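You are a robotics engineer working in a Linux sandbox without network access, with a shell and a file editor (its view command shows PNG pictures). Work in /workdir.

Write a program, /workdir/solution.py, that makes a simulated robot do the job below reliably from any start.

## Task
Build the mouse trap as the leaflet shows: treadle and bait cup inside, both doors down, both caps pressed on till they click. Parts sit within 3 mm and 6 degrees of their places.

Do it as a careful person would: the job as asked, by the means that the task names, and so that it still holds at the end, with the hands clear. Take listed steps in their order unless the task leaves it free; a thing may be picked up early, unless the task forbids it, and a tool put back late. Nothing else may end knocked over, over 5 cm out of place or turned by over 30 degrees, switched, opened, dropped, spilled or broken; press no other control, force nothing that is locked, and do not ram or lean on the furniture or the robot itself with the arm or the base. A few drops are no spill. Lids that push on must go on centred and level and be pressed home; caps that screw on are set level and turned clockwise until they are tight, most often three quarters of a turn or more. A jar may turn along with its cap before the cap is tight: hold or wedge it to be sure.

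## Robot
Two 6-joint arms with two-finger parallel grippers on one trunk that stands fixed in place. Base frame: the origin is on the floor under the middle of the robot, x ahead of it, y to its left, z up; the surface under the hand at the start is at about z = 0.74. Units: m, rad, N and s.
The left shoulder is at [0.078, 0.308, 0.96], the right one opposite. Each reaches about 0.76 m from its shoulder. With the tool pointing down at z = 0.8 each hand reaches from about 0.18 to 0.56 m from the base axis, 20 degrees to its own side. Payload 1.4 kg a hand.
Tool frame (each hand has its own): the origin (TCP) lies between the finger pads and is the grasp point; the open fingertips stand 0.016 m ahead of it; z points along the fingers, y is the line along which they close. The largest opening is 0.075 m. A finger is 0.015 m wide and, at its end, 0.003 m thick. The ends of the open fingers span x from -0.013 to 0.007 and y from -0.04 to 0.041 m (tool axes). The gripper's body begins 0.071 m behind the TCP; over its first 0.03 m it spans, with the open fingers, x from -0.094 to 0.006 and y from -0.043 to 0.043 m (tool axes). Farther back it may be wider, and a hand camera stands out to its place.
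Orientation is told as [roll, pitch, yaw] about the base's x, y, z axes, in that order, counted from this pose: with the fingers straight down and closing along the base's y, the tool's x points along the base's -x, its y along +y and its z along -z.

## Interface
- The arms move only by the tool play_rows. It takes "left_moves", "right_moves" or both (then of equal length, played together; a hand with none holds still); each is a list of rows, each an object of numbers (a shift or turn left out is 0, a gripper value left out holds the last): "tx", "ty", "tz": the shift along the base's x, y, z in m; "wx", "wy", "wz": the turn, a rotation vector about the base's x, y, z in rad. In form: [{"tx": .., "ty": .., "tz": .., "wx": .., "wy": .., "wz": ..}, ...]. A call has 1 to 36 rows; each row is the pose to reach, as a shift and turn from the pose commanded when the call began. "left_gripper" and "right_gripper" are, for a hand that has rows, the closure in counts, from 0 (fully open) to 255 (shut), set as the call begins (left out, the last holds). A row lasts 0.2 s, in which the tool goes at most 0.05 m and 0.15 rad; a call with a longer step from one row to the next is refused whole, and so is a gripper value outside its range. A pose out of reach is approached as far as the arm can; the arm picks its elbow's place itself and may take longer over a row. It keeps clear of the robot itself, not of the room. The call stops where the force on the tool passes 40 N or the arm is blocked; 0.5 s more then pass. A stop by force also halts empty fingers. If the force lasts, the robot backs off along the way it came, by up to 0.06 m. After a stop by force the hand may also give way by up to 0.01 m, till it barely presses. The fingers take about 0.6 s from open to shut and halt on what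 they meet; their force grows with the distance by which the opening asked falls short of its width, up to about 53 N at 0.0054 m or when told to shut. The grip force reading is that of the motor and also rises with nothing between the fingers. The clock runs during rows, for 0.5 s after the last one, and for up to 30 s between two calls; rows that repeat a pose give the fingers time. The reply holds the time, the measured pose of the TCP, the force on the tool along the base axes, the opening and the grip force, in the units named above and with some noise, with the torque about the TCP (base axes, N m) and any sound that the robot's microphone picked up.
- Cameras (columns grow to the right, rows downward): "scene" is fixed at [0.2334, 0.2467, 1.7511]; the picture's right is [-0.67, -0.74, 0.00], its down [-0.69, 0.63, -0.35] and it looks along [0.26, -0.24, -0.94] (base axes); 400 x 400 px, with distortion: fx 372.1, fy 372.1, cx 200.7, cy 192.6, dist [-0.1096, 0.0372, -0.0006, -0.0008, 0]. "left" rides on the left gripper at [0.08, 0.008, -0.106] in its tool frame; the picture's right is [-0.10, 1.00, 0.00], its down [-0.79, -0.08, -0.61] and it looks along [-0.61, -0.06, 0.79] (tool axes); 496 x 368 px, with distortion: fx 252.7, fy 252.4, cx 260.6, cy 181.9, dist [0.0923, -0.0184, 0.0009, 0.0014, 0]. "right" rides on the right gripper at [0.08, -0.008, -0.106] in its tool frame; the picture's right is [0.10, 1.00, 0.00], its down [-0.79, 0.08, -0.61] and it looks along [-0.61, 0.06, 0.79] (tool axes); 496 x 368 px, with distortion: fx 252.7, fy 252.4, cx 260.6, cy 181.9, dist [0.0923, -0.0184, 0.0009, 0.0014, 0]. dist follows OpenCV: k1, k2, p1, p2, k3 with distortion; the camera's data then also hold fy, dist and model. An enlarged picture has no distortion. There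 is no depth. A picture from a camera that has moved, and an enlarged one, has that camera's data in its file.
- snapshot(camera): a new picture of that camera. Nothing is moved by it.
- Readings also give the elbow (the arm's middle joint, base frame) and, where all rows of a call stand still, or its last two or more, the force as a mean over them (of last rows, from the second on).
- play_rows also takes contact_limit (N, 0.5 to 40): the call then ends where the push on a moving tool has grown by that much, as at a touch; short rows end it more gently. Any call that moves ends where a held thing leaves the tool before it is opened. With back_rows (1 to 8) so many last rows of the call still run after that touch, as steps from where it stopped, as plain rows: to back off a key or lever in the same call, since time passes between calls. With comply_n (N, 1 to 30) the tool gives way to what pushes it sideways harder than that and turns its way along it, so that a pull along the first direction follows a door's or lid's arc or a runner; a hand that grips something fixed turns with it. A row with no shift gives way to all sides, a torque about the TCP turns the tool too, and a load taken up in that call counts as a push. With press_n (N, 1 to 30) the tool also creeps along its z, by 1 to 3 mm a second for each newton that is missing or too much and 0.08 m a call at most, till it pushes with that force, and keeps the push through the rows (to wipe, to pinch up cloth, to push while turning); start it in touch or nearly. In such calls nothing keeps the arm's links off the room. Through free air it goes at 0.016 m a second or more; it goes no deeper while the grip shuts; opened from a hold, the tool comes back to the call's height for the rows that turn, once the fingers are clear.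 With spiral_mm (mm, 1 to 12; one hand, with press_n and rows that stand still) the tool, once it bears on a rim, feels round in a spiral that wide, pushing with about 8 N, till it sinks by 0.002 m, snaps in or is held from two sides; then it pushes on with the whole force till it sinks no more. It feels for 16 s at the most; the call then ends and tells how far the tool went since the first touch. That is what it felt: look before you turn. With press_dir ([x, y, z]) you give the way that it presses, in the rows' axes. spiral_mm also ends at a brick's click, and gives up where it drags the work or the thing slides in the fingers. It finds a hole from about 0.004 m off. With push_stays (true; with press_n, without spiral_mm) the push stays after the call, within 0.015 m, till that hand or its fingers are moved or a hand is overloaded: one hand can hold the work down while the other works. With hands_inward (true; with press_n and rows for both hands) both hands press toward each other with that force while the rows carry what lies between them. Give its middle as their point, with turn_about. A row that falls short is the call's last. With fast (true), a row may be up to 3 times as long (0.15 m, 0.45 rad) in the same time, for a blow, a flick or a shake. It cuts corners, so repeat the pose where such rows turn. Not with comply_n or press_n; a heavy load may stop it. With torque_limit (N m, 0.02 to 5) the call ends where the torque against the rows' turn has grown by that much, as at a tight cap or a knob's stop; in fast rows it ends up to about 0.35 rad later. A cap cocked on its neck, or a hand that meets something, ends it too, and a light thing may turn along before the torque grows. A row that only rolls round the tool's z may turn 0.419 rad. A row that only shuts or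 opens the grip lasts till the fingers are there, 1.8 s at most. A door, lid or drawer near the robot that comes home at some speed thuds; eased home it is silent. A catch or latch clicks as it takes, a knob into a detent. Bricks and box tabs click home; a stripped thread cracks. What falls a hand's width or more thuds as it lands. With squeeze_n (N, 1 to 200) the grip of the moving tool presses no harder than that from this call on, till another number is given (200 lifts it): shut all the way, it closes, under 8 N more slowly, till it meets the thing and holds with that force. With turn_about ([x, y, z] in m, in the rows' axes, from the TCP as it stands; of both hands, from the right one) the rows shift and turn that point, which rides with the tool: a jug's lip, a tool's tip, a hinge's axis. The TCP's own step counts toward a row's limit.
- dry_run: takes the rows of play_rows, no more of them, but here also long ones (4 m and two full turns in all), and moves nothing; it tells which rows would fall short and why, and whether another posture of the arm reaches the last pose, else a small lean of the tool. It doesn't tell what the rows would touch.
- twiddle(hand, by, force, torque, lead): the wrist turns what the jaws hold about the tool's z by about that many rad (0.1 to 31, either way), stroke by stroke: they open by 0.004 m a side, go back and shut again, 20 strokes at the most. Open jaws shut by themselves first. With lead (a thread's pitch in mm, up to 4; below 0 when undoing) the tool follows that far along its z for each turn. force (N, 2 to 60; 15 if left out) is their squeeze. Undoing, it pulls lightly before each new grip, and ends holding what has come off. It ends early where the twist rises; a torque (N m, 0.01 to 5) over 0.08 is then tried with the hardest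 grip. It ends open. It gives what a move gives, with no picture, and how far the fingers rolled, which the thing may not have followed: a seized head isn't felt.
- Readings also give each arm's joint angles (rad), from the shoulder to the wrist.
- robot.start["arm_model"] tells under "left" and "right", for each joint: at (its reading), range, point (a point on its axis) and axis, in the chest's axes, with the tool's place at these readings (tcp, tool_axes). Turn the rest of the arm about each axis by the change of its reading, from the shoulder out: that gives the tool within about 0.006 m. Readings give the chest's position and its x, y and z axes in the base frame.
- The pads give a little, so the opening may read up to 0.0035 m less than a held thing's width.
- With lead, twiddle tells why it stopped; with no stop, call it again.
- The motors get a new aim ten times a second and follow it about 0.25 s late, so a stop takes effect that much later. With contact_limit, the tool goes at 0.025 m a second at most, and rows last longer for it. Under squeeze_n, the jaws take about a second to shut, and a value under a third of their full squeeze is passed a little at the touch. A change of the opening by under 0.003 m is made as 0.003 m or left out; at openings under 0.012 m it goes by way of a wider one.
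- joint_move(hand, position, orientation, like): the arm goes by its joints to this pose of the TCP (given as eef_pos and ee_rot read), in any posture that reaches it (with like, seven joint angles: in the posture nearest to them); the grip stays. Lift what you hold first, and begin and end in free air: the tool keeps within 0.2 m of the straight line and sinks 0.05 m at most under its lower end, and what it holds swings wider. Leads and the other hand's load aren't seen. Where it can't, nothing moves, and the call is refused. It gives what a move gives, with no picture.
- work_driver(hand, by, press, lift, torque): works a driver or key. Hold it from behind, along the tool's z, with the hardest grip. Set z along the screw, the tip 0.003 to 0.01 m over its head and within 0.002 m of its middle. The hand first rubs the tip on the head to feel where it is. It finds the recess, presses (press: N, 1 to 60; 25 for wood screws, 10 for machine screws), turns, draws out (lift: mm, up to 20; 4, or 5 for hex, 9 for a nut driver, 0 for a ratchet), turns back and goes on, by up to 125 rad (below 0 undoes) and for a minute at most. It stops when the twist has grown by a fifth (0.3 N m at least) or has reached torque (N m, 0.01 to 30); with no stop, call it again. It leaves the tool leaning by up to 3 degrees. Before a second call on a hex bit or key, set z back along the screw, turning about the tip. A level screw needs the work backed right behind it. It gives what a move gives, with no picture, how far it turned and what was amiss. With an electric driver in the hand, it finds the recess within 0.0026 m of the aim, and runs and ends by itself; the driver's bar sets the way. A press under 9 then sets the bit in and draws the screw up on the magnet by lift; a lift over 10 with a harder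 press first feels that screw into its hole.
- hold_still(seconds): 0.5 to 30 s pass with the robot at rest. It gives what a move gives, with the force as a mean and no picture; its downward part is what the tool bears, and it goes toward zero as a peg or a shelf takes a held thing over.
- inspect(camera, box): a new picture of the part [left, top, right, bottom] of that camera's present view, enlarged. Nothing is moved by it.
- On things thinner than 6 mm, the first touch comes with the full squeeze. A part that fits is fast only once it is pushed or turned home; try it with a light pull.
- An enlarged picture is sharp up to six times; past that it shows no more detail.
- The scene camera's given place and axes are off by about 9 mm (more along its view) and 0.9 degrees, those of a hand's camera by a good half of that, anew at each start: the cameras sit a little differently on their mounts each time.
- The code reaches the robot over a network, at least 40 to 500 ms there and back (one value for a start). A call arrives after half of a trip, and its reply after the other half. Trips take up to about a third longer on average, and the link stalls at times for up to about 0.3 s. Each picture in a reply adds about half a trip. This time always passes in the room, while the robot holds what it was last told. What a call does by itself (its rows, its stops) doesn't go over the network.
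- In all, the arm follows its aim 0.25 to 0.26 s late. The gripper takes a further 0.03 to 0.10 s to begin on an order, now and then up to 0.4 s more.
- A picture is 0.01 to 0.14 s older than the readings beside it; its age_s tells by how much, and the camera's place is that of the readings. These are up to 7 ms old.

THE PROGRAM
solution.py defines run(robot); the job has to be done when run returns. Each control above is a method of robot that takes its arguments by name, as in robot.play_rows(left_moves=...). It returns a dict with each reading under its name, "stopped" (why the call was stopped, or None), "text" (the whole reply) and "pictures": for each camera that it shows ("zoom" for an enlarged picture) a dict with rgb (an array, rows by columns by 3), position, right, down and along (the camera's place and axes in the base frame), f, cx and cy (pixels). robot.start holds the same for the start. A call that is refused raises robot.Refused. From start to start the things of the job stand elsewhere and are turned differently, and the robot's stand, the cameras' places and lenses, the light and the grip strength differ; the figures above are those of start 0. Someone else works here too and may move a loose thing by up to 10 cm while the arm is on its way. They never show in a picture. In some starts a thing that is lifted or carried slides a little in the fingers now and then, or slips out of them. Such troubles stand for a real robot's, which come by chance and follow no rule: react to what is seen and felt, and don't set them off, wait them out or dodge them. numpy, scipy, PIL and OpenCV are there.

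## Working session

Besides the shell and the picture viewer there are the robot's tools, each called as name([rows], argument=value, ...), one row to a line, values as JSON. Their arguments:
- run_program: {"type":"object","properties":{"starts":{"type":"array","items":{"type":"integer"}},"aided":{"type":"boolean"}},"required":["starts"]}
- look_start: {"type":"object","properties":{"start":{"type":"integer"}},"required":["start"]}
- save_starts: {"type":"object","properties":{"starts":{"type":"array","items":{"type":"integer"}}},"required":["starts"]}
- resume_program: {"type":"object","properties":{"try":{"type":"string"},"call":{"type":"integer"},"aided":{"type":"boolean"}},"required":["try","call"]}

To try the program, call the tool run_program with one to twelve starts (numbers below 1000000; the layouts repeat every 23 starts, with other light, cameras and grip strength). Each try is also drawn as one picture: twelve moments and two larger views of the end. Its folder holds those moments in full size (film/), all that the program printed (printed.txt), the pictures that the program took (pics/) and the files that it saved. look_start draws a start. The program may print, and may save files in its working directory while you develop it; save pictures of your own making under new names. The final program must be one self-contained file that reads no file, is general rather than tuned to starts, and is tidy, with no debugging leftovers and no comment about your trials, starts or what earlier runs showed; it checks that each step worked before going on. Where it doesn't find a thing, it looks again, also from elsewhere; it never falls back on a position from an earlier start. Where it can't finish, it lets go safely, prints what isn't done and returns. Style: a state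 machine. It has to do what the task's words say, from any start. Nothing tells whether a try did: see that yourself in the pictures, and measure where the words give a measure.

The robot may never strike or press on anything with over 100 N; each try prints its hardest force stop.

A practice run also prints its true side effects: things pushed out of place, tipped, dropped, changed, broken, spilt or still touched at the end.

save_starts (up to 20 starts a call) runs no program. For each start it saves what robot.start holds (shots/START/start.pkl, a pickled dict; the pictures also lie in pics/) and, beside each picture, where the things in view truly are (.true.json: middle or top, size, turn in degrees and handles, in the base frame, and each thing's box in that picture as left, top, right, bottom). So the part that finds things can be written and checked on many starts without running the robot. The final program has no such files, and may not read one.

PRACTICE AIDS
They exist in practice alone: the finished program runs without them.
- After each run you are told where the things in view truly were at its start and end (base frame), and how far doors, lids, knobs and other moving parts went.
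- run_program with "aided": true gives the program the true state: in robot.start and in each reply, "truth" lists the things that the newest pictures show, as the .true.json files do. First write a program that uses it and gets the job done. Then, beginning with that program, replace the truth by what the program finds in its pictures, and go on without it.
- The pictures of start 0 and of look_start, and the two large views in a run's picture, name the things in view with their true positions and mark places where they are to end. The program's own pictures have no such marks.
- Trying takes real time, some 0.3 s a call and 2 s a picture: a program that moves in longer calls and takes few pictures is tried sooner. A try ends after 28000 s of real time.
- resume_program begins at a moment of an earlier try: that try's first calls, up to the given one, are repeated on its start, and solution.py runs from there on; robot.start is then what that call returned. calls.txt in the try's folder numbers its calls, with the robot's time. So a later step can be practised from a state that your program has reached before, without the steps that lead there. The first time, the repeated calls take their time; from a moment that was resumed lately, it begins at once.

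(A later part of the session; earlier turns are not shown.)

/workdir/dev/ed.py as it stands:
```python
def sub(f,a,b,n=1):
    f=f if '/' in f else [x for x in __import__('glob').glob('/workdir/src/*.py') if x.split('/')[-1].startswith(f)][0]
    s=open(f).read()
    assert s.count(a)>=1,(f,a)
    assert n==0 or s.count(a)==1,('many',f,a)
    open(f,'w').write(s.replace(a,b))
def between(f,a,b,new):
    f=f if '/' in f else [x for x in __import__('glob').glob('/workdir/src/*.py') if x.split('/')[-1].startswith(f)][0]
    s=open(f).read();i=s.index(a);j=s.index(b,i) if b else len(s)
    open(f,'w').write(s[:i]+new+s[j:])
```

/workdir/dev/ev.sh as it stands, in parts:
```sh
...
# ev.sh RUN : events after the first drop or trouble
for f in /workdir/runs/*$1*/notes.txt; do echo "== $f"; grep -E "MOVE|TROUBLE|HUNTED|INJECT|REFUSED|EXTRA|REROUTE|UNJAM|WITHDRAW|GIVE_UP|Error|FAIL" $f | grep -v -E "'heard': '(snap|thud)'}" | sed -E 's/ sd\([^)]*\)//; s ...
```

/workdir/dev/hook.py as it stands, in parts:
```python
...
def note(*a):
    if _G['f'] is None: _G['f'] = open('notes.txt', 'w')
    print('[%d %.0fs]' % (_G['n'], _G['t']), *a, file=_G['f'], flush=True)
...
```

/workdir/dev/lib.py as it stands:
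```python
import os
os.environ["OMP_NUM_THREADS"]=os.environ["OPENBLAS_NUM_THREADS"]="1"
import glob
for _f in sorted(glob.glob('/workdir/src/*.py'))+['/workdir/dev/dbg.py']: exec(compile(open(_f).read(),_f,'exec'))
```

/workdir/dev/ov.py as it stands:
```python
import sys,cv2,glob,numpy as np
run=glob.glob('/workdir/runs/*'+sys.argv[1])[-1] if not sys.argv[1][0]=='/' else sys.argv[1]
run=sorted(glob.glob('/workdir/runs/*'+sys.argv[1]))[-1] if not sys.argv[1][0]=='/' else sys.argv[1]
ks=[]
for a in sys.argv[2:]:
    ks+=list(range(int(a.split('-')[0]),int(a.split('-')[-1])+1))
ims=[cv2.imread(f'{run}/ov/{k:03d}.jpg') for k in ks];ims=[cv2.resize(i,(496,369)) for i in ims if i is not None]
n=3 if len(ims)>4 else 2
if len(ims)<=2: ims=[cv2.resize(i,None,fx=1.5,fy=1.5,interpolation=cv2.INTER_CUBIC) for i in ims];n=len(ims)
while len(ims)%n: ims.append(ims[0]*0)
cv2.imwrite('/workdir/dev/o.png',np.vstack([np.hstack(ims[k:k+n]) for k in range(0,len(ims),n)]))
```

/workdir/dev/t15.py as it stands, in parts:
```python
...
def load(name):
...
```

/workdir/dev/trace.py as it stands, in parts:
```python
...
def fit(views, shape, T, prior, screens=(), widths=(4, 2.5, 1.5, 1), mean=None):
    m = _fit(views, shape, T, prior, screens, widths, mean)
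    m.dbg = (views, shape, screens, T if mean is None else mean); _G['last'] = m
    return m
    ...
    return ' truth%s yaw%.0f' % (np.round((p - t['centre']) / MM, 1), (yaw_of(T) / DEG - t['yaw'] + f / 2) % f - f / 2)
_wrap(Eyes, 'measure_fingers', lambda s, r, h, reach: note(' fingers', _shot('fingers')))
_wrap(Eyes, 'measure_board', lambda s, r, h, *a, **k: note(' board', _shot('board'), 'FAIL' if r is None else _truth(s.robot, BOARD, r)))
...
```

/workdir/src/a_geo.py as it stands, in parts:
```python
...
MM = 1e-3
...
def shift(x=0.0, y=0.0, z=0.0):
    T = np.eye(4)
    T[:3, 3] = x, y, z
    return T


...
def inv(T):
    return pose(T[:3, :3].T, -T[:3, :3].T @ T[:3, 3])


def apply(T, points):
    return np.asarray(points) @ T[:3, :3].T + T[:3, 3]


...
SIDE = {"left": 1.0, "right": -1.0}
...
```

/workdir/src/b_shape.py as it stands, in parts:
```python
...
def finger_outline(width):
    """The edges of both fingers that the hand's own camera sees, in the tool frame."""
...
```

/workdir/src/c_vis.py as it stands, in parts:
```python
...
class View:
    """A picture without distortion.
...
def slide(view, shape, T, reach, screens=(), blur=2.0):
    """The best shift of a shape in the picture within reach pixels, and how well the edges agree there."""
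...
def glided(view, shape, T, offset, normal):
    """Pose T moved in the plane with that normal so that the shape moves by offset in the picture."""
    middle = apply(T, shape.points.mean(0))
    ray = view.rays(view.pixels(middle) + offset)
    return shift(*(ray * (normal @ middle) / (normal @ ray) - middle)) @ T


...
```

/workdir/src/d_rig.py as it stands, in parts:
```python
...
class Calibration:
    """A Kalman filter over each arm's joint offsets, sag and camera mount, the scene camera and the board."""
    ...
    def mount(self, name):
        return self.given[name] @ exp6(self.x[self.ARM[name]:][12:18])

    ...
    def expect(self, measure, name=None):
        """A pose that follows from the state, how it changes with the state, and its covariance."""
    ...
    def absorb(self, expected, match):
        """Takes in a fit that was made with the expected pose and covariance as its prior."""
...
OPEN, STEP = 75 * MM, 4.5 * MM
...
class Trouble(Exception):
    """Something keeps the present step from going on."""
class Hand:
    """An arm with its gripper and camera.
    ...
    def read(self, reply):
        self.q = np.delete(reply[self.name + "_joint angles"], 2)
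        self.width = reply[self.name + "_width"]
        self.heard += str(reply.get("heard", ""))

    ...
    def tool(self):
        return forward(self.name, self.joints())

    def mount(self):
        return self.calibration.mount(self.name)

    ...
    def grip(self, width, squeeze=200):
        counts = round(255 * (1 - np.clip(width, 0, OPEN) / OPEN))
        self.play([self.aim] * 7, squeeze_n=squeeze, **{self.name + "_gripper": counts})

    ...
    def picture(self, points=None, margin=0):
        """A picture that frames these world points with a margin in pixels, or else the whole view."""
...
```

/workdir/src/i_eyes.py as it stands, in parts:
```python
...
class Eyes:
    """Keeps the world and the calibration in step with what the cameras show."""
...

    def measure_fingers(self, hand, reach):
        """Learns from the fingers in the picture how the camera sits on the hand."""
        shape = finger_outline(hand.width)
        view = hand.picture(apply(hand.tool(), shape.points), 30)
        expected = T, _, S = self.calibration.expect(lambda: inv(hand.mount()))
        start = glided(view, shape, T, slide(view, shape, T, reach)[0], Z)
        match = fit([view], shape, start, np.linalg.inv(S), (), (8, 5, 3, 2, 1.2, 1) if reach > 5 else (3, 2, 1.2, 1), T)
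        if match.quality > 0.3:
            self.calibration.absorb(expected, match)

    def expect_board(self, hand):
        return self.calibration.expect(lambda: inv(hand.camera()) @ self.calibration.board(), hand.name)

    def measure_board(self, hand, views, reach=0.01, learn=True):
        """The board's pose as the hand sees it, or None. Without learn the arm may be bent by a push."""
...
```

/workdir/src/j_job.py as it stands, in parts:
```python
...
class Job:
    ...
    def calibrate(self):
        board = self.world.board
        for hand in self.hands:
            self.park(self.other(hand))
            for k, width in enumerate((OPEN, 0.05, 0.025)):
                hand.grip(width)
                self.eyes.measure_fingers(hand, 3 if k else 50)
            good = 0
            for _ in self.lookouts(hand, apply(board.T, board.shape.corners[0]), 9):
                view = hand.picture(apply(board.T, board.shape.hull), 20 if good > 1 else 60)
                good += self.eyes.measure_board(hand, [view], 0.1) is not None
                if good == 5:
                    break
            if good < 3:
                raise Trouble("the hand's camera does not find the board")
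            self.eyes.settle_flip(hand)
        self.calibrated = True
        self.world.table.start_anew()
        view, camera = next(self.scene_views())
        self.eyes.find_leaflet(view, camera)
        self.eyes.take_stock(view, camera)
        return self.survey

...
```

```bash
cd /workdir/dev; cat > p.py <<'E'
from ed import *
between('i_','    def measure_fingers','    def expect_board','''    def measure_fingers(self, hand):
        """Learns from the fingers in the picture how the camera sits on the hand; tells whether they are seen."""
        shape = finger_outline(hand.width)
        view = hand.picture(apply(hand.tool(), shape.points), 30)
        expected = T, _, S = self.calibration.expect(lambda: inv(hand.mount()))
        starts = [shift(z=depth * MM) @ T for depth in (0, -6, 6, -12, 12, -18, 18)]
        starts = [glided(view, shape, start, slide(view, shape, start, 60)[0], Z) for start in starts]
        match = best_of([fit([view], shape, start, np.linalg.inv(S), (), (8, 5, 3, 2, 1.2, 1), T) for start in [T] + starts])
        if match.quality > 0.65:
            self.calibration.absorb(expected, match)
        return match.quality > 0.65

''')
sub('j_','''            for k, width in enumerate((OPEN, 0.05, 0.025)):
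                hand.grip(width)
                self.eyes.measure_fingers(hand, 3 if k else 50)
            good = 0
''','''            fingers = good = 0
            for width in OPEN, 0.05, 0.025:
                hand.grip(width)
                fingers += self.eyes.measure_fingers(hand)
''')
sub('j_','''                good += self.eyes.measure_board(hand, [view], 0.1) is not None
                if good == 5:
                    break
            if good < 3:
                raise Trouble("the hand's camera does not find the board")
''','''                good += self.eyes.measure_board(hand, [view], 0.1) is not None
                fingers = fingers or self.eyes.measure_fingers(hand)
                if good == 5:
                    break
            if good < 3 or not fingers:
                raise Trouble("the hand's camera does not find the board or the fingers")
''')
sub('/workdir/dev/trace.py',"lambda s, r, h, reach: note(' fingers'","lambda s, r, h: note(' fingers'")
E
python p.py; cat > t16.py <<'E'
exec(open('/workdir/dev/lib.py').read())
import pickle,sys,time
def recs(d):
    f=open(d+'/log.pks','rb')
    while True:
        try: name,k,r=pickle.load(f)
        except Exception: return
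        if isinstance(r,dict):
            for p in r.get('pictures',{}).values(): p['rgb']=cv2.imdecode(np.frombuffer(p['rgb'],np.uint8),1)
        yield name,k,r
for d in sorted(glob.glob('/workdir/runs/0[12][0-9]_*'))[-26:]:
    if not os.path.exists(d+'/notes.txt'): continue
    ns=[int(l[1:].split()[0]) for l in open(d+'/notes.txt') if ' fingers #' in l][:6]
    if len(ns)<6: continue
    it=recs(d); R=[next(it) for _ in range(ns[-1]+1)]
    class Rb: start=R[0][2]
    cal=Calibration(np.eye(4)); hands={n:Hand(Rb,n,cal) for n in SIDE}; eyes=Eyes(Rb,None,hands,cal); out=[]
    _b=best_of
    for n in ns:
        h=hands[R[n][1]['camera']]; h.read(R[n-1][2]); h.picture=lambda *a: View(R[n][2]['pictures']['zoom'])
        def best_of(ms):
            m=_b(ms); out.append('%.2f'%m.quality); return m
        t=time.time(); eyes.measure_fingers(h); t=time.time()-t
    best_of=_b
    print(d[-11:],*out,(cal.x[12:15]/MM).round(1),(cal.x[30:33]/MM).round(1),'%.1fs'%t)
E
python t16.py
```

```text
018_start49 0.85 0.94 0.94 0.97 0.94 0.98 [-5.   3.1 11.5] [ 6.6  0.1 -2.9] 0.2s
018_start50 0.95 0.95 0.88 0.98 0.99 0.99 [1.9 4.5 5. ] [-5.  -0.6 -1.2] 0.3s
018_start51 0.91 0.91 0.98 0.97 0.94 0.95 [-3.2  1.8  5. ] [-0.1  1.7  7.2] 0.2s
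018_start52 0.99 0.96 0.97 0.96 0.96 0.96 [ 3.2  3.1 -9.5] [1.7 4.7 8. ] 0.3s
018_start53 0.97 0.97 0.94 0.96 0.92 0.90 [ 2.9 -1.2 -5.2] [ 1.   1.9 -8.6] 0.4s
019_start47 0.97 0.88 0.95 0.99 0.97 0.98 [-0.8 -1.5 -0.3] [ 1.5 -6.  -2.6] 0.4s
019_start48 0.98 0.92 0.96 0.98 0.95 0.92 [-1.7 -2.3  6.2] [-3.4  0.1  2.7] 0.4s
019_start49 0.86 0.93 0.95 0.99 0.94 0.98 [-5.1  3.1 11.5] [ 6.6  0.1 -2.9] 0.4s
019_start50 0.97 0.95 0.89 0.99 0.99 0.99 [1.9 4.5 5. ] [-5.1 -0.6 -1.2] 0.4s
021_start54 0.91 0.93 0.89 0.97 0.94 0.88 [ 4.6  0.8 16.3] [-0.6  4.3  4.7] 0.4s
021_start55 0.98 0.93 0.95 0.96 0.97 0.96 [-0.5 -2.4 -9.6] [-0.9  4.5 10.2] 0.4s
021_start56 0.96 0.98 0.97 0.95 0.91 0.95 [-2.  -1.2  0.7] [  8.   -0.6 -10.1] 0.4s
021_start57 0.97 0.90 0.91 0.98 0.95 0.95 [ 0.5  3.5 -3.4] [-5.9 -0.6  0.3] 0.4s
021_start58 0.95 0.92 0.92 0.99 0.99 0.97 [ 2.5  0.1 -5. ] [-1.7 -1.  -8.2] 0.4s
021_start59 0.94 0.97 0.92 0.98 0.96 0.93 [-2.5  1.4  5.8] [ 0.9 -3.6  3.2] 0.2s
026_start60 0.92 0.98 0.93 0.94 0.93 0.96 [ 0.3 -2.2  6.9] [ 2.1  2.8 17.4] 0.4s
026_start61 0.96 0.95 0.96 0.99 0.97 0.99 [ 6.  -0.4  5. ] [ 1.8  0.1 13.2] 0.2s
026_start62 0.96 0.94 0.91 0.98 0.96 0.96 [-0.2 -4.   2.5] [2.8 2.4 0.7] 0.3s
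026_start63 0.98 0.90 0.92 0.97 0.93 0.99 [-1.1  2.9  5.7] [-0.3  3.3  7.4] 0.3s
026_start65 0.97 0.93 0.95 0.97 0.95 0.93 [-4.   3.5  6.3] [-5.2  4.4  3.2] 0.3s
026_start66 0.98 0.96 0.96 0.99 0.98 0.98 [-2.5  0.9 -9.7] [-2.  -0.5 -2.9] 0.2s
```

```bash
cd /workdir; w(){ sed -E 's/ sd\([^)]*\)//; s/ cpu [0-9]+//' runs/$1/notes.txt | awk -F'[][ ]' -v a=$2 -v b=$3 '$2>=a && $2<=b' | cut -c1-170; }; declare -f w > dev/w.sh; echo 'cd /workdir; w $@' >> dev/w.sh; chmod +x dev/w.sh; w 026_start61 305 326; w 026_start66 268 291
```

```text
[306 568s]  board #96 q0.74 n2424 d(-0.99 0.18 0.58 | 0.12 0.18 0.05)  truth[-0.2  3.3  0.5] yaw1
[306 568s]  built guide #97 q0.84 n171 d(-0.43 0.68 -0.83 | -0.12 -0.07 0.13) ok
[308 568s]  board #98 q0.74 n2623 d(-0.85 0.18 0.62 | 0.11 0.19 0.05)  truth[-0.2  3.4  0.5] yaw1
[308 568s]  built guide #99 q0.78 n345 d(0.14 0.24 -0.59 | -0.18 0.09 -0.13) ok
[308 568s] PLAN
[308 568s] MOVE tunnel left lean 21 w56 cost 1.7 0.4 [0.3869 0.5431] -> seat
[308 568s] APPROACH
[309 592s]  grip 75.0 -> 74.9
[312 596s]  loose #100 q0.82 n383 d(-0.26 0.41 -0.15 | 0.38 0.32 0.12)  truth[-13.6   8.5   0.2] yaw1
[312 596s] GRASP
[313 602s]  settle (0.28 -0.24 0.92 | -0.74 0.50 -0.16) looks 0
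[314 602s]  loose #101 q0.72 n350 d(-0.69 1.46 -0.21 | 1.14 0.52 0.09)  truth[-13.5  10.2   0.9] yaw1
[321 612s]  descend -0.3 (-0.44 -0.15 -0.26 | 0.18 -0.45 -0.22) lags [0.9, 0.3, 0.5, 0.3, 0.6, -0.1, 0.1, -0.3] F [0.0, 1.5, 0.6]
[322 615s]  grip 0.0 -> 60.0
[323 617s]  grip 75.0 -> 74.9
[323 617s] TROUBLE the fingers do not hold the tunnel as they should
[323 617s] RECOVER
[325 623s] FIND_BOARD
[269 536s]  board #87 q0.74 n2396 d(0.18 -1.06 -1.33 | -0.13 -0.17 0.19)  truth[ 1.3 -3.7 -1.1] yaw0
[269 536s]  built cup #88 q0.88 n84 d(0.01 0.08 1.13 | 0.47 0.07 0.00) ok
[271 536s]  board #89 q0.74 n2223 d(0.20 -0.86 -1.03 | -0.07 -0.16 0.10)  truth[ 1.4 -3.7 -0.9] yaw-0
[271 536s]  built guide #90 q0.72 n258 d(-0.07 0.10 0.09 | 0.12 0.09 -0.25) ok
[273 536s]  board #91 q0.75 n2149 d(-0.00 -0.73 -0.70 | -0.05 -0.07 0.13)  truth[ 1.5 -3.6 -0.7] yaw0
[273 536s]  built guide #92 q0.83 n320 d(0.21 0.20 -0.27 | 0.12 -0.10 -0.05) ok
[273 536s] PLAN
[273 536s] MOVE tunnel left lean 39 w56 cost 2.4 1.0 [0.5854 0.3344] -> seat
[273 536s] APPROACH
[275 565s]  grip 75.0 -> 75.0
[278 570s]  loose #93 q0.78 n337 d(0.98 0.29 -0.71 | -0.15 -0.32 -0.34)  truth[ 3.2 -5.2 -2.2] yaw-1
[278 570s] GRASP
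[279 576s]  settle (1.03 0.91 -0.03 | -0.05 0.21 -0.25) looks 0
[280 576s]  loose #94 q0.65 n329 d(-1.85 0.61 -0.14 | 0.50 0.68 0.18)  truth[ 3.8 -4.2 -2. ] yaw-0
[287 586s]  descend 0.1 (0.20 -0.68 0.12 | -0.11 -0.39 0.47) lags [-0.0, -1.7, -0.6, -0.8, -1.0, -0.7, -1.1, 0.1] F [-0.5, -0.1, 0.8]
[288 589s]  grip 0.0 -> 60.0
[289 592s]  grip 75.0 -> 75.0
[289 592s] TROUBLE the fingers do not hold the tunnel as they should
[289 592s] RECOVER
[291 598s] FIND_BOARD
```

```bash
cd /workdir; dev/w.sh 026_start66 320 441 | grep -v -E "board #|settle|LINE_UP|INSERT"; grep -h -B3 "grip 0.0 -> [56]" runs/0[12]*/notes.txt | grep "grip 0.0" | awk '{print $6}' | sort | tr '\n' ' '
```

```text
[321 659s]  loose #105 q0.62 n358 d(-0.91 0.76 -0.65 | 0.50 0.45 0.10)  truth[ 3.6 -5.1 -2.2] yaw-1
[323 662s]  loose #106 q0.60 n359 d(-0.26 0.11 -0.38 | -0.22 0.13 -0.01)  truth[ 3.7 -4.9 -2.6] yaw-1
[330 672s]  descend -0.2 (0.14 0.61 -0.22 | 0.04 -0.12 -0.30) lags [-1.2, -1.1, -0.7, -0.9, -0.5, -0.1, -0.5, -0.2] F [-1.4, -0.3, 0.6]
[331 675s]  grip 0.0 -> 59.3
[331 675s] LIFT
[333 677s]  held #107 q0.42 n348 d(2.64 -2.53 5.65 | -3.27 -0.83 0.30) w59.3  truth[ 6.6 -6.2 -1.5] yaw1
[333 677s] CARRY
[337 690s]  held #109 q0.45 n261 d(-0.07 0.15 -5.35 | -0.44 -0.96 -0.08) w59.2  truth[ 4.4 -6.5 -1. ] yaw1
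[337 690s] REROUTE
[338 690s]  held #110 q0.67 n345 d(-2.50 -4.67 0.27 | -5.22 -1.02 -0.42) w59.2  truth[ 2.2 -7.6 -0.8] yaw0
[338 690s] CARRY
[341 700s]  held #112 q0.62 n340 d(-1.61 0.11 0.23 | -0.02 0.43 -0.19) w59.0  truth[ 1.2 -7.1 -0.3] yaw-0
[344 704s]  held #113 q0.65 n341 d(-2.11 0.12 0.26 | 0.05 0.63 0.02) w58.8  truth[ 1.8 -5.7  0.1] yaw-1
[344 704s]   off (0.43 0.07 99.34 | 0.24 0.14 0.63) side 1.18 up 99.34 F [0.3, -1.1, -0.3]
[347 708s]  held #115 q0.63 n341 d(-1.75 0.15 0.10 | 0.05 0.58 -0.06) w58.8  truth[ 2.1 -4.8 -0.2] yaw-0
[347 708s]   off (-0.95 -1.01 80.16 | -0.34 0.15 -0.21) side 1.59 up 80.16 F [-1.5, 0.8, -0.6]
[350 712s]  held #117 q0.64 n341 d(-1.39 0.37 -0.17 | 0.22 0.57 -0.07) w58.8  truth[ 2.2 -5.6  0.7] yaw-0
[350 712s]   off (-0.35 0.41 82.31 | 0.38 -0.11 -0.03) side 0.58 up 82.31 F [0.5, 0.4, -0.1]
[369 738s]  descend 10.0 (0.46 -1.30 10.00 | -0.03 -0.39 0.24) lags [-0.3, -1.3, -0.4, -0.9, -1.0, -1.6, 1.9, 5.6] F [-1.7, 2.2, 13.8]
[371 738s]  held #119 q0.65 n172 d(-1.28 1.24 -0.84 | 1.11 1.01 0.28) w58.5  truth[ 0.6 -6.9 -2. ] yaw-0
[371 738s]   off (2.26 2.90 6.69 | 1.48 1.55 0.11) side 3.79 up 6.73 F [-1.7, 2.2, 13.8]
[371 738s] UNJAM
[376 748s]  held #121 q0.62 n340 d(-0.58 0.06 0.16 | 0.21 0.01 -0.19) w58.5  truth[ 2.4 -5.1 -1.4] yaw-1
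[376 748s]   off (0.45 0.62 80.31 | 0.31 0.22 -0.54) side 1.65 up 80.30 F [-1.0, 0.4, -1.3]
[379 752s]  held #123 q0.60 n338 d(-0.76 0.08 0.04 | 0.15 0.17 -0.25) w58.3  truth[ 3.  -5.8  0.8] yaw-0
[379 752s]   off (-1.25 -0.56 79.88 | -0.03 0.07 0.08) side 1.66 up 79.88 F [1.6, -0.9, 0.9]
[382 755s]  held #125 q0.64 n338 d(-0.62 0.18 -0.02 | 0.29 0.14 -0.20) w58.3  truth[ 2.3 -5.6 -0.1] yaw-0
[382 755s]   off (-0.32 0.01 81.77 | 0.12 0.01 -0.10) side 0.62 up 81.77 F [0.3, -1.0, -0.6]
[401 782s]  descend 9.8 (1.88 -0.40 9.75 | -0.01 -0.54 0.22) lags [-0.4, -0.7, -1.2, -0.4, 0.2, -0.3, 1.9, 5.3] F [-0.6, 1.7, 13.2]
[403 782s]  held #127 q0.62 n175 d(-0.65 0.88 -0.74 | 0.93 0.69 0.16) w58.1  truth[ 2.1 -6.1 -2.5] yaw-0
[403 782s]   off (1.89 3.03 8.60 | 1.24 -0.38 0.21) side 3.94 up 8.56 F [-0.6, 1.7, 13.2]
[403 782s] UNJAM
[408 792s]  held #129 q0.61 n337 d(-0.99 0.22 -0.16 | 0.16 0.65 0.08) w58.1  truth[ 2.  -6.6 -0.2] yaw0
[408 792s]   off (-1.25 1.30 80.14 | 0.28 0.79 0.18) side 2.24 up 80.13 F [-0.7, -0.5, -0.1]
[411 796s]  held #131 q0.62 n337 d(-1.01 0.25 -0.19 | 0.11 0.68 0.17) w58.0  truth[ 2.4 -5.7 -0.2] yaw-0
[411 796s]   off (-1.19 1.14 81.36 | 0.21 0.04 0.03) side 1.84 up 81.36 F [-0.2, 0.1, -0.4]
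[414 800s]  held #133 q0.63 n337 d(-0.95 0.32 -0.24 | 0.17 0.73 0.20) w58.0  truth[ 1.5 -6.4 -0.6] yaw-0
[414 800s]   off (0.03 0.73 81.96 | -0.08 0.17 0.08) side 0.98 up 81.96 F [-0.6, 0.3, 0.3]
[433 826s]  descend 10.2 (0.53 -1.65 10.24 | 0.06 -0.66 -0.11) lags [-1.9, -1.1, -0.6, 0.1, -0.7, -0.9, 2.6, 5.8] F [-0.7, 1.9, 13.7]
[435 826s]  held #135 q0.70 n81 d(9.97 0.12 3.30 | 0.45 -2.90 0.00) w58.0  truth[  4.   -7.  -25.3] yaw3
[435 826s]   off (-11.48 5.87 -11.21 | 0.26 23.69 4.47) side 22.79 up -11.15 F [-0.7, 1.9, 13.7]
[435 826s] RELEASE
[436 832s]  forget tunnel
[437 834s]  grip 69.0 -> 68.9
[438 837s] CHECK
[440 837s]  built tunnel #138 q0.54 n194 d(-1.30 2.10 6.17 | -0.67 -0.20 0.66) FAIL
[441 844s] TROUBLE the tunnel is not seen in its place
[441 844s] RECOVER
[441 844s] FIND_BOARD
5.1 5.1 5.2 5.2 5.2 5.2 5.2 5.2 5.2 5.2 5.3 5.3 5.3 5.3 5.3 5.3 5.3 5.3 5.3 5.3 5.3 5.4 5.5 5.5 50.5 55.1 55.1 55.1 55.1 55.1 55.1 55.1 55.1 55.1 55.1 55.1 55.1 55.1 55.1 55.2 55.2 55.2 55.2 55.2 55.2 55.3 55.3 55.3 55.3 55.3 56.0 56.8 58.3 58.3 58.4 58.6 58.6 59.0 59.2 59.2 59.3 60.0 60.0 
```

```bash
cd /workdir; cat > dev/st.py <<'E'
import glob,re,sys
kind=sys.argv[1]
for f in sorted(glob.glob('/workdir/runs/0*/notes.txt')):
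    if int(f.split('/')[-2][:3])<int(sys.argv[2]): continue
    cur=None;out=[]
    for l in open(f):
        if ' MOVE ' in l:
            cur=None
            if ' MOVE '+kind in l:
                w=l.split(); cur=['%s%s%s%s'%(w[4][0],w[6],w[7],'S' if 'seat' in l else 'T')]; out.append(cur)
        elif cur is not None:
            if 'grip 0.0 ->' in l: cur.append(l.split()[-1])
            for k,s in (('REROUTE','R'),('UNJAM','U'),('TROUBLE','!'),('WITHDRAW','W')):
                if k in l: cur.append(s)
            if ' descend' in l and cur[-1][0].isdigit() or ' descend' in l and cur[-1] in 'RU': 
                v=float(l.split()[3])
                if v>4: cur.append('(%.0f)'%v)
            if ' PLAN' in l: cur=None
    out=[' '.join(c) for c in out if len(c)>1]
    if out: print(f.split('/')[-2],' | '.join(out))
E
python dev/st.py tunnel 14
```

```text
014_start33 r36w56S 55.1
017_start33 r36w56S !
017_start47 l21w56S 58.4
018_start33 r36w56S 55.1 (6)
018_start47 l21w56S 59.2 !
018_start48 l48w56S 58.6 !
018_start49 l12w56S 55.1
018_start50 l47w56S W !
018_start51 l24w56S 55.3
018_start52 l12w56S W | l12w56S 55.1
018_start53 r24w56S 55.3
019_start47 l21w56S 58.6 R
019_start48 l48w56S 58.3 R (11) | r12w56S 55.1
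019_start49 l12w56S 55.1
019_start50 l47w56S 56.0 (10) U
021_start54 l24w56T 55.2 (10) | l12w56S 55.2
021_start55 l36w56S 55.1 ! | r24w56T 55.3 (9) | r24w56S 55.1 (12) U
021_start56 r36w56S 55.1
021_start57 l36w56S 55.1 R (22) | l24w56S 55.1
021_start58 l29w56S 59.0 ! | l37w56S 58.3 R (72) U R (10) | l36w56S 55.3
021_start59 l37w56S 56.8 (4)
026_start60 l36w56S 55.1 ! | l24w56S 55.1 (10) U (10) U (10) U R
026_start61 l21w56S 60.0 ! | l0w56S 55.2
026_start62 l24w56S 55.1 (5)
026_start63 l36w56S 55.2 R
026_start65 l29w56T 59.2 R (10) | l24w56T 55.2 (11) | r36w56S 55.2
026_start66 l39w56S 60.0 ! | l29w56S 59.3 R (10) U (10) U (10) ! | r12w56S 55.3
```

```bash
cd /workdir; python dev/st.py door 17; python dev/ov.py 026_start66 117 119 127 135 138 107
```

```text
017_start47 r24w12S 11.0 !
018_start33 r12w39S 38.9 | r24w39S 38.9
018_start49 r12w39S 38.9 !
018_start51 r24w39S 38.9 | r12w39S 38.9
018_start52 r24w12S 11.0 (5) | r24w12S 11.0
018_start53 r24w39S 38.8 | r12w39S 38.8
019_start47 r24w12S 11.0 | r36w12S 11.0
019_start48 r24w12S 11.0 | r24w12S 11.0
019_start49 r12w39S 38.9 | r36w39S 38.9
019_start50 r24w12S 11.0 | r24w12S 11.0 ! | r50w39T 38.7 ! | l48w39S ! | l61w39S 38.7 ! R ! R ! R (10) | l50w39S 38.7 ! R ! R ! R (10) | l62w39S 38.7 ! | l63w39S 38.7 ! R ! R ! R ! | l62w39S 38.7 ! 0.0
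021_start54 r24w12S 11.2 | r24w12S 11.2
021_start55 r24w12S 11.1 | r24w12S 11.1 !
021_start56 r0w39S 38.9 | r24w39S 38.9
021_start57 r24w12S 11.1 | r24w12S 11.1
021_start58 r24w12S 11.0 | r24w12S 11.0
021_start59 r12w39S 38.9 | r12w39S 38.9
026_start60 r24w12S 10.7 R (45) U (45) U (42) U R (15) | r24w12S 10.7 | r37w39T 38.9 39.6 38.9 R (77) U (77) U
026_start61 r12w39S 38.9 R 39.6 38.9 R 39.6 38.9 R R (41) | r12w39S 38.9 | l37w39T 38.9 39.6 38.9 R
026_start62 r24w39S 39.0 | r15w39S 39.0
026_start63 r12w39S 38.9 | r24w39S 38.9
026_start65 r24w12S 11.0 | r24w12S 11.0
026_start66 r24w12S 11.1 | r24w12S 11.1
```

View /workdir/dev/o.png

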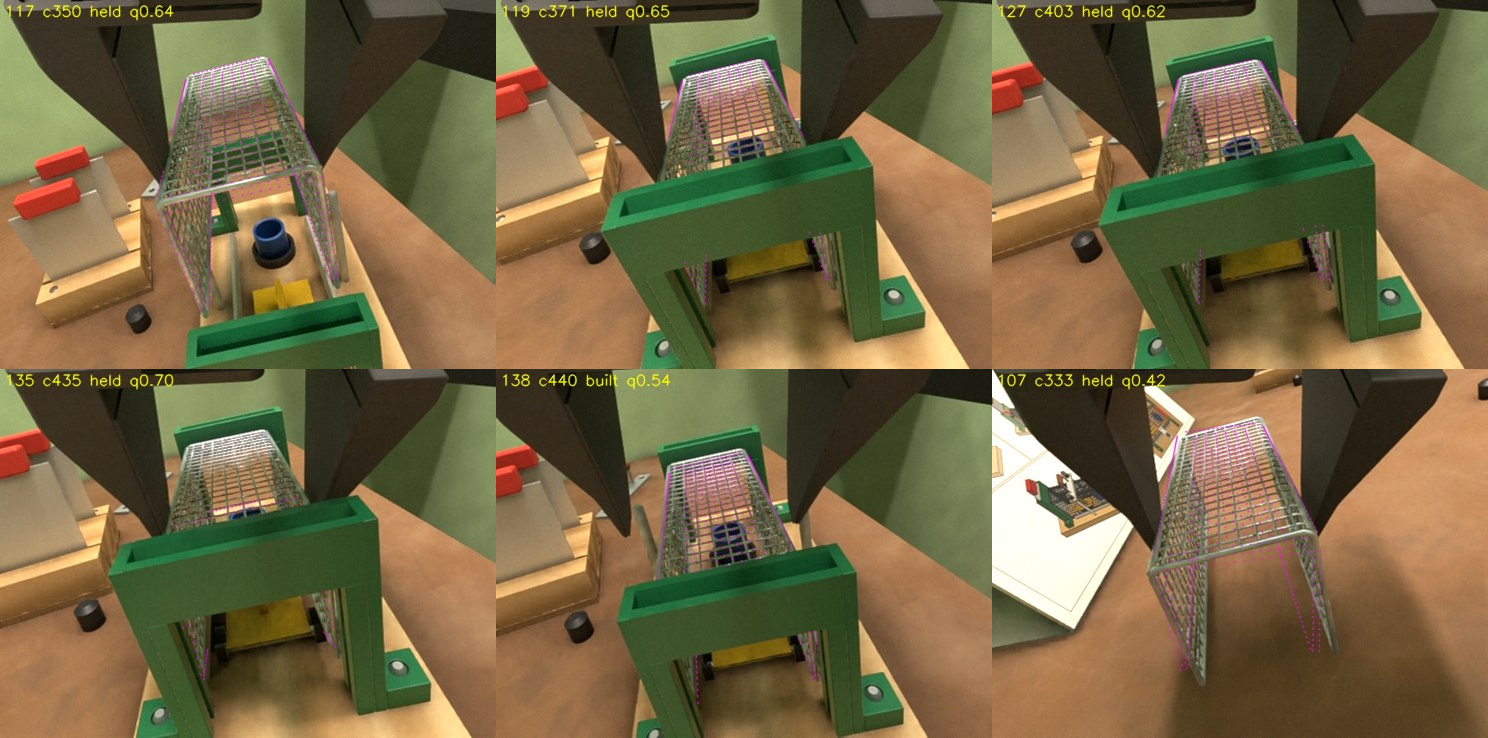

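```bash
cd /workdir; sed -n 150,292p src/b_shape.py; dev/w.sh 026_start60 835 975 | grep -E "off|descend|UNJAM|REROUTE|built"
```

```text
def apart(a, A, b, B, margin):
    """Whether shape a at pose A keeps that far from shape b at pose B."""
    T = inv(B) @ A
    if np.linalg.norm(apply(T, a.middle) - b.middle) > (a.size + b.size) / 2 + margin:
        return True
    for one, other, at in ((a, b, T), (b, a, inv(T))):
        P = apply(at, one.skin)
        P = P[((P > other.low - margin) & (P < other.high + margin)).all(1)]
        if len(P) and other.distance(P).min() < margin:
            return False
    return True


BOARD_TOP = 14.0
POST_Y, POST_TOP, GUIDE_X, FORK_X, RING_X = 43.0, 73.8, 78.8, -45.0, 38.0
AXLE_X, GUIDE_TOP, TUNNEL_TOP, MESH, PLATE_TOP = -22.0, 78.0, 60.0, 6.35, 3.4


def board_shape():
    """Origin in the middle of the top face, x towards the ring."""
    s = Shape(3.0)
    s.box((-110.4, 110.4), (-58.3, 58.3), (-BOARD_TOP, 0), 2.2, 0.7)
    for b in (-1, 1):
        s.cue = GREY
        s.lathe((0, b * POST_Y, 0), Z, [(2.95, 0), (2.95, POST_TOP - 0.8), (2, POST_TOP)])
        s.block([(x, b * y, z) for x in (-60, 60)
                 for y, z in [(28.65, 0), (32.6, 0), (32.6, 9.1), (30.5, 9.1), (28.65, 4.8)]], weight=0.6)
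        for a in (-1, 1):
            s.cue = GREY
            s.lathe((a * GUIDE_X, b * 44, 0), Z, [(2.8, 0), (2.8, 10.4), (1.6, 11.2)])
            s.cue = BLACK
            s.block([(FORK_X + a * x, b * y, z) for y in (19.85, 24.3)
                     for x, z in [(2.55, 0), (6.45, 0), (6.45, 9.1), (4.55, 9.1), (2.55, 4.95)]])
    s.lathe((RING_X, 0, 0), Z, [(16.4, 0), (16.4, 7)], solid=False)
    s.circle((RING_X, 0, 7), Z, 13.9)
    return s.done()


def treadle_shape():
    s = Shape(2.0, YELLOW)
    s.box((-26, 26), (-19, 19), (4, 5.5))
    s.box((-10, 12), (-2, 2), (5.5, 28), 0.6)
    s.box((20, 25), (-10, 10), (0, 4), weight=0)
    s.cue = GREY
    s.lathe((AXLE_X, -22, 2), Y, [(2, 0), (2, 44)])
    return s.done()


def cup_shape():
    s = Shape(2.0, GREY)
    s.lathe((0, 0, 0), Z, [(11, 0), (12, 1.2), (12, 23.8)])
    s.circle((0, 0, 23.8), Z, 9.9)
    return s.done()


def guide_shape():
    s = Shape(3.0, GREEN)
    for b in (-1, 1):
        s.box((-8, 8), (b * 32.2, b * 36.4), (0, GUIDE_TOP))
        s.box((-8, 8), (b * 36.4, b * 52), (0, 9.6))
        s.circle((0, b * 44, 9.6), Z, 3.4)
        s.box((b * 4.2, b * 8), (-26.2, 26.2), (57.8, GUIDE_TOP))
        for a in (-1, 1):
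            s.box((a * 4.2, a * 8), (b * 26.2, b * 32.2), (0, GUIDE_TOP))
    return s.done()


def tunnel_shape():
    s = Shape(3.0, GREY)
    x, y, z, r = 68.8, 26.7, 58.3, 1.25
    s.box((-70, 70), (-28, 28), (56.8, TUNNEL_TOP), weight=0)
    for b in (-1, 1):
        s.box((-70, 70), (b * 25.3, b * 28), (0, TUNNEL_TOP), weight=0)
        s.rod((3 - x, b * y, z - 0.3), (x - 3, b * y, z - 0.3), r, 0.5)
        s.rod((3 - x, b * y, r), (x - 3, b * y, r), r, 0.5)
        s.rod((b * x, 3 - y, z), (b * x, y - 3, z), r, 2)
        for a in (-1, 1):
            s.rod((a * x, b * y, 3), (a * x, b * y, z - 3), r, 1.2)
    s.step = MESH
    for k in np.arange(-10, 11):
        s.wire((k * MESH, -2.5 * MESH, 58.55), (k * MESH, 2.5 * MESH, 58.55), X)
    for k in np.arange(-2.5, 3):
        s.wire((-10 * MESH, k * MESH, 58.55), (10 * MESH, k * MESH, 58.55), Y)
    s.step = 3.0
    for b in (-1, 1):
        s.wire((b * (x + MESH), 3 - y, z), (b * (x + MESH), y - 3, z), X, -2)
    return s.done(depth=1.3)


def door_shape():
    s = Shape(3.0, GREY)
    s.box((-1.05, 1.05), (-31, 31), (0, 88), weight=0.6)
    s.cue, s.step = RED, 2.0
    s.box((-5.95, 5.95), (-19.7, 19.7), (86.6, 102), 1.3)
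    return s.done()


def handle_shape():
    s = Shape(2.5, GREY)
    s.box((-9, 9), (-53, 53), (0, PLATE_TOP))
    for b in (-1, 1):
        s.circle((0, b * POST_Y, PLATE_TOP), Z, 3.76)
        s.rod((0, b * 22, 5), (0, b * 22, 26.5), 1.9)
        s.lathe((0, b * 22, PLATE_TOP), Z, [(1.9, 0), (1.9, 28)], seen=False)
    s.cue = PLAIN
    s.lathe((0, -17, 31.9), Y, [(6.45, 0), (6.45, 34)])
    return s.done()


def cap_shape():
    s = Shape(1.5, BLACK)
    s.lathe((0, 0, 0), Z, [(7.5, 0), (7.5, 13), (4, 16)])
    return s.done()


def rack_shape():
    """The part of the rack that is round one door, in that door's frame."""
    s = Shape()
    s.box((-28, 28), (-44, 44), (-6, 25), weight=0)
    return s.done()


def leaflet_shape():
    """The sheet leans back towards +y on a stand; the origin is under the middle of the two."""
    s = Shape(12.0)
    sheet = [(-210, -96.5, 2), (210, -96.5, 2), (210, 52, 263), (-210, 52, 263)]
    face = unit(np.array([0, -261, 148.5]))
    s.block([corner - depth * face for corner in sheet for depth in (0, 1)], weight=0)
    s.block([(x, y, z) for x in (-205, 205) for y, z in [(-90, 0), (55, 258), (96.5, 0)]], weight=0)
    for a, b in zip(sheet, sheet[1:] + sheet[:1]):
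        s.edge(a, b, face, unit(np.cross(np.subtract(b, a), face)) - 0.9 * face)
    return s.done(depth=100)


def frame_shape():
    """The robot's cross bar, its mast and the feet of its arms, in the base frame."""
    s = Shape()
    s.box((-80, 161), (-435, 435), (797, 861), weight=0)
    s.box((-50, 10), (-30, 30), (861, 1500), weight=0)
    for b in (-1, 1):
        s.lathe((60, b * 300, 861), Z, [(45, 0), (45, 130)], seen=False)
    return s.done()

[835 1822s]   off (-0.77 0.24 81.46 | 0.06 -0.23 -0.21) side 1.01 up 81.46 F [1.1, -1.3, 0.3]
[854 1845s]  descend 10.3 (0.67 -0.34 10.26 | 0.55 -0.44 -0.13) lags [-0.8, 0.4, -1.0, 0.3, 0.4, 0.3, 1.8, 5.8] F [0.9, 1.0, 9.6]
[856 1845s]   off (-1.51 1.48 9.17 | -0.94 0.15 -0.07) side 2.16 up 9.17 F [0.9, 1.0, 9.6]
[856 1845s] UNJAM
[861 1856s]   off (1.35 0.86 81.34 | 0.34 -0.44 0.25) side 1.97 up 81.34 F [0.6, 0.2, 0.4]
[864 1859s]   off (-0.32 0.83 81.10 | 0.10 0.04 -0.16) side 1.15 up 81.10 F [-2.0, 1.3, -0.2]
[883 1882s]  descend 10.1 (-0.55 -1.29 10.13 | 0.41 -0.15 0.20) lags [1.4, 0.2, 1.4, 1.4, 0.6, 1.2, 2.2, 5.7] F [0.8, 0.9, 9.2]
[885 1882s]   off (-1.35 1.13 9.41 | -0.55 0.07 -0.44) side 2.24 up 9.42 F [0.8, 0.9, 9.2]
[885 1882s] UNJAM
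[890 1891s]   off (1.87 0.49 82.32 | 0.06 -0.55 0.45) side 2.28 up 82.32 F [-0.1, -0.5, -0.1]
[893 1894s]   off (-0.41 -0.61 80.93 | -0.14 0.27 -0.18) side 1.08 up 80.93 F [1.7, -1.3, -0.4]
[912 1916s]  descend 10.0 (0.28 -0.81 10.05 | 0.40 -0.12 -0.14) lags [0.4, -0.1, 0.8, 0.6, -0.2, -0.7, 1.8, 5.6] F [1.4, -0.1, 10.2]
[914 1916s]   off (-0.01 1.04 8.90 | -0.96 0.49 -0.73) side 1.97 up 8.90 F [1.4, -0.1, 10.2]
[914 1916s] UNJAM
[919 1926s]   off (1.08 1.39 82.50 | 0.51 -0.81 0.65) side 2.58 up 82.50 F [1.0, 1.3, 1.2]
[922 1929s]   off (0.93 1.88 81.76 | 0.05 -0.05 -0.04) side 2.02 up 81.76 F [1.3, -0.4, 0.0]
[925 1932s]   off (1.65 0.37 82.60 | 0.17 -0.21 0.13) side 1.73 up 82.60 F [-0.4, 0.7, -1.6]
[928 1935s]   off (-3.23 0.93 79.69 | -0.03 4.36 -0.17) side 3.62 up 79.69 F [0.1, 0.0, 0.2]
[928 1935s] REROUTE
[935 1945s]   off (0.68 -0.22 98.64 | 0.02 -0.20 0.18) side 0.81 up 98.64 F [0.8, -1.1, 0.1]
[938 1948s]   off (-0.51 -0.17 82.32 | 0.02 0.02 -0.38) side 0.97 up 82.32 F [-0.1, 0.4, 1.0]
[941 1951s]   off (-0.31 1.60 80.86 | 0.18 0.10 0.11) side 1.91 up 80.85 F [-0.8, -0.4, 0.2]
[944 1954s]   off (0.99 0.82 80.73 | 0.04 -0.16 -0.21) side 1.60 up 80.73 F [-2.5, 2.5, -0.4]
[947 1958s]   off (-0.20 0.45 81.40 | 0.05 -0.06 -0.14) side 0.76 up 81.40 F [1.0, -0.6, 0.1]
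[967 1981s]  descend 3.6 (1.04 -0.61 3.63 | 0.01 -0.25 0.09) lags [1.0, 0.8, 1.6, 1.1, 0.2, 0.4, 0.7, 3.6] F [0.2, 0.7, 5.5]
[969 1981s]   off (-1.32 0.11 1.04 | -0.19 0.03 -0.40) side 1.63 up 1.05 F [0.2, 0.7, 5.5]
[974 1989s]  built tunnel #241 q0.62 n174 d(-0.90 -0.23 0.28 | -0.22 0.54 -0.59) ok
```

```bash
cd /workdir; dev/w.sh 026_start61 440 506 | grep -v -E "board #|settle" ; echo; dev/w.sh 026_start61 626 692 | grep -v -E "board #|settle"
```

```text
[446 824s]  descend -0.4 (0.67 -0.65 -0.45 | -0.18 -0.12 0.01) lags [-0.5, -0.1, 1.4, 0.7, 0.9, -0.5, -0.5, -0.4] F [-1.5, 1.0, -0.2]
[447 826s]  grip 0.0 -> 38.9
[447 826s] LIFT
[449 829s]  held #130 q0.67 n105 d(0.65 -0.50 0.57 | -0.27 -0.17 0.20) w38.9  truth[ 1.7  7.9 -0.1] yaw2
[449 829s] CARRY
[452 834s]  held #132 q0.71 n105 d(-0.83 -0.04 -0.12 | -0.02 0.58 0.10) w38.9  truth[0.5 5.3 0.2] yaw1
[455 839s]  held #133 q0.73 n105 d(-0.08 0.02 -0.00 | 0.00 0.03 0.01) w38.9  truth[ 1.3  5.6 -0.1] yaw1
[455 839s]   off (0.83 0.72 98.27 | -0.13 -0.56 -0.28) side 1.12 up 98.28 F [-0.6, 0.5, -0.4]
[455 839s] LINE_UP
[458 843s]  held #135 q0.82 n57 d(25.87 -0.06 2.34 | -0.03 -16.12 -0.11) w38.9  truth[-1.2 39.1  4.8] yaw1
[458 843s]   off (69.31 0.50 98.01 | -0.08 -44.02 -0.30) side 69.73 up 98.04 F [1.3, 1.3, -0.7]
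[458 843s] REROUTE
[459 843s]  held #137 q0.79 n57 d(25.95 -0.18 5.62 | -0.08 -15.94 0.04) w38.9  truth[-1.3 39.   4.6] yaw1
[459 843s] CARRY
[461 862s] SET_DOWN
[463 864s]  held #138 q0.87 n37 d(0.93 -0.07 -2.12 | -0.05 -0.52 -0.41) w38.9  truth[  4.8 -18.1 -32.1] yaw2
[463 864s] PIVOT
[472 877s]  descend -1.3 (0.86 -0.48 -1.31 | -0.10 -0.05 0.36) lags [-0.2, -0.6, -0.4, -1.4, -0.7, -0.6, -1.3, -1.3] F [-1.7, -0.9, -0.1]
[473 879s]  grip 0.0 -> 39.6
[475 888s]  grip 0.0 -> 38.9
[475 888s] LIFT
[477 891s]  held #139 q0.96 n58 d(25.68 0.11 5.19 | 0.08 -15.40 0.03) w38.9  truth[  4.8 -16.1 -35.2] yaw1
[477 891s] CARRY
[477 891s] REROUTE
[478 891s]  held #140 q0.95 n58 d(4.43 -0.05 0.28 | -0.03 0.00 0.06) w38.9  truth[  4.7 -16.2 -35.5] yaw1
[478 891s] CARRY
[479 904s] SET_DOWN
[481 906s]  held #141 q0.91 n38 d(1.55 -0.00 -1.43 | -0.00 -0.74 0.02) w38.9  truth[  3.9 -17.4 -34.7] yaw1
[481 906s] PIVOT
[491 920s]  descend 0.4 (0.89 -0.44 0.45 | 0.18 0.20 0.13) lags [1.3, 1.8, 2.0, 2.2, 3.0, 1.6, 1.1, 0.4] F [0.2, 0.4, -0.1]
[492 922s]  grip 0.0 -> 39.6
[494 931s]  grip 0.0 -> 38.9
[494 931s] LIFT
[496 934s]  held #142 q0.54 n70 d(13.91 0.03 3.04 | 0.03 -9.21 0.08) w38.9  truth[  3.1 -10.6 -31.9] yaw1
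[496 934s] CARRY
[496 934s] REROUTE
[497 934s]  held #143 q0.95 n58 d(25.29 0.05 4.31 | 0.02 -13.03 -0.02) w38.9  truth[  4.4 -15.3 -34.6] yaw1
[497 934s] CARRY
[499 952s] SET_DOWN
[501 954s]  held #144 q0.75 n57 d(10.00 -0.16 11.13 | -0.07 -7.09 0.15) w38.9  truth[-9.6 41.8 10.1] yaw2
[501 954s] REROUTE
[502 954s]  held #145 q0.70 n37 d(5.99 0.18 3.09 | 0.08 -0.84 -0.40) w38.9  truth[-9.5 42.4 10.2] yaw2
[502 954s] CARRY
[503 962s] SET_DOWN
[505 964s]  held #146 q0.69 n62 d(5.69 -0.31 5.10 | -0.12 -0.34 -0.04) w38.9  truth[-10.2  42.3  11.4] yaw1

[630 1193s]  descend 0.7 (-0.62 0.48 0.73 | -0.00 -0.15 -0.33) lags [1.2, 2.3, 1.4, 0.3, 0.6, 0.1, -0.0, 0.7] F [1.0, 0.2, 0.4]
[631 1195s]  grip 0.0 -> 38.9
[631 1195s] LIFT
[633 1198s]  held #169 q0.82 n60 d(0.01 0.24 -1.03 | 0.08 0.36 -0.23) w38.9  truth[-2.3  5.6 -1.9] yaw6
[633 1198s] CARRY
[635 1212s] SET_DOWN
[637 1214s]  held #170 q0.85 n60 d(0.24 -0.10 -0.04 | 0.07 -0.15 -0.10) w38.6  truth[-6.9  6.8 -2.8] yaw1
[637 1214s] PIVOT
[647 1228s]  descend -0.7 (-0.77 -0.02 -0.71 | -0.08 0.00 0.21) lags [-0.5, -0.1, 0.2, 0.7, 0.8, -0.7, -0.0, -0.7] F [-0.1, 0.3, -0.5]
[648 1230s]  grip 0.0 -> 39.6
[650 1239s]  grip 0.0 -> 38.9
[650 1239s] LIFT
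[652 1242s]  held #171 q0.80 n129 d(-1.55 1.13 2.61 | 0.49 -0.82 -0.32) w38.9  truth[-8.7  7.4 -2.6] yaw1
[652 1242s] CARRY
[652 1242s] REROUTE
[653 1242s]  held #172 q0.80 n129 d(-0.00 -0.01 0.05 | -0.03 -0.01 -0.01) w38.9  truth[-8.7  7.4 -2.5] yaw1
[653 1242s] CARRY
[657 1255s]  held #174 q0.68 n129 d(-1.65 0.26 4.11 | 0.20 1.33 0.26) w38.9  truth[-1.1  5.4  1.9] yaw1
[660 1261s]  held #175 q0.58 n129 d(0.05 -0.05 -0.06 | -0.03 -0.01 0.01) w38.9  truth[-1.   6.3  1.3] yaw1
[660 1261s]   off (-0.57 0.29 95.87 | 0.27 0.19 0.04) side 1.08 up 95.87 F [0.1, -1.2, -1.0]
[660 1261s] LINE_UP
[663 1265s]  held #177 q0.58 n129 d(0.15 -0.02 -0.12 | -0.03 -0.08 0.06) w38.9  truth[-1.8  5.7  0.4] yaw1
[663 1265s]   off (2.59 0.62 84.02 | 0.13 -0.86 0.15) side 2.73 up 84.02 F [-0.2, 0.0, 0.0]
[666 1269s]  held #179 q0.64 n129 d(-1.62 0.30 0.46 | 0.21 1.17 0.11) w38.9  truth[-1.2  5.7  1.4] yaw1
[666 1269s]   off (-0.22 -1.03 82.40 | 0.31 0.88 0.14) side 0.87 up 82.40 F [0.0, -0.4, 0.3]
[666 1269s] INSERT
[686 1298s]  descend 3.5 (-0.25 0.34 3.49 | -0.10 0.06 0.02) lags [0.8, 0.5, 0.7, -0.0, 0.8, 0.6, -0.0, 3.5] F [-0.1, -0.9, 8.6]
[688 1298s]  held #181 q0.64 n98 d(0.47 0.16 -0.32 | 0.03 -0.28 0.11) w38.9  truth[-1.4  3.7 -0.3] yaw1
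[688 1298s]   off (0.33 0.88 0.58 | -0.15 -1.15 0.09) side 0.96 up 0.58 F [-0.1, -0.9, 8.6]
[688 1298s] RELEASE
[689 1301s]  forget door
[690 1304s]  grip 49.2 -> 48.7
[691 1306s] CHECK
```

```bash
cd /workdir; python dev/ov.py 026_start61 133 135 138 139 144 146
```

```text
(no output)
```

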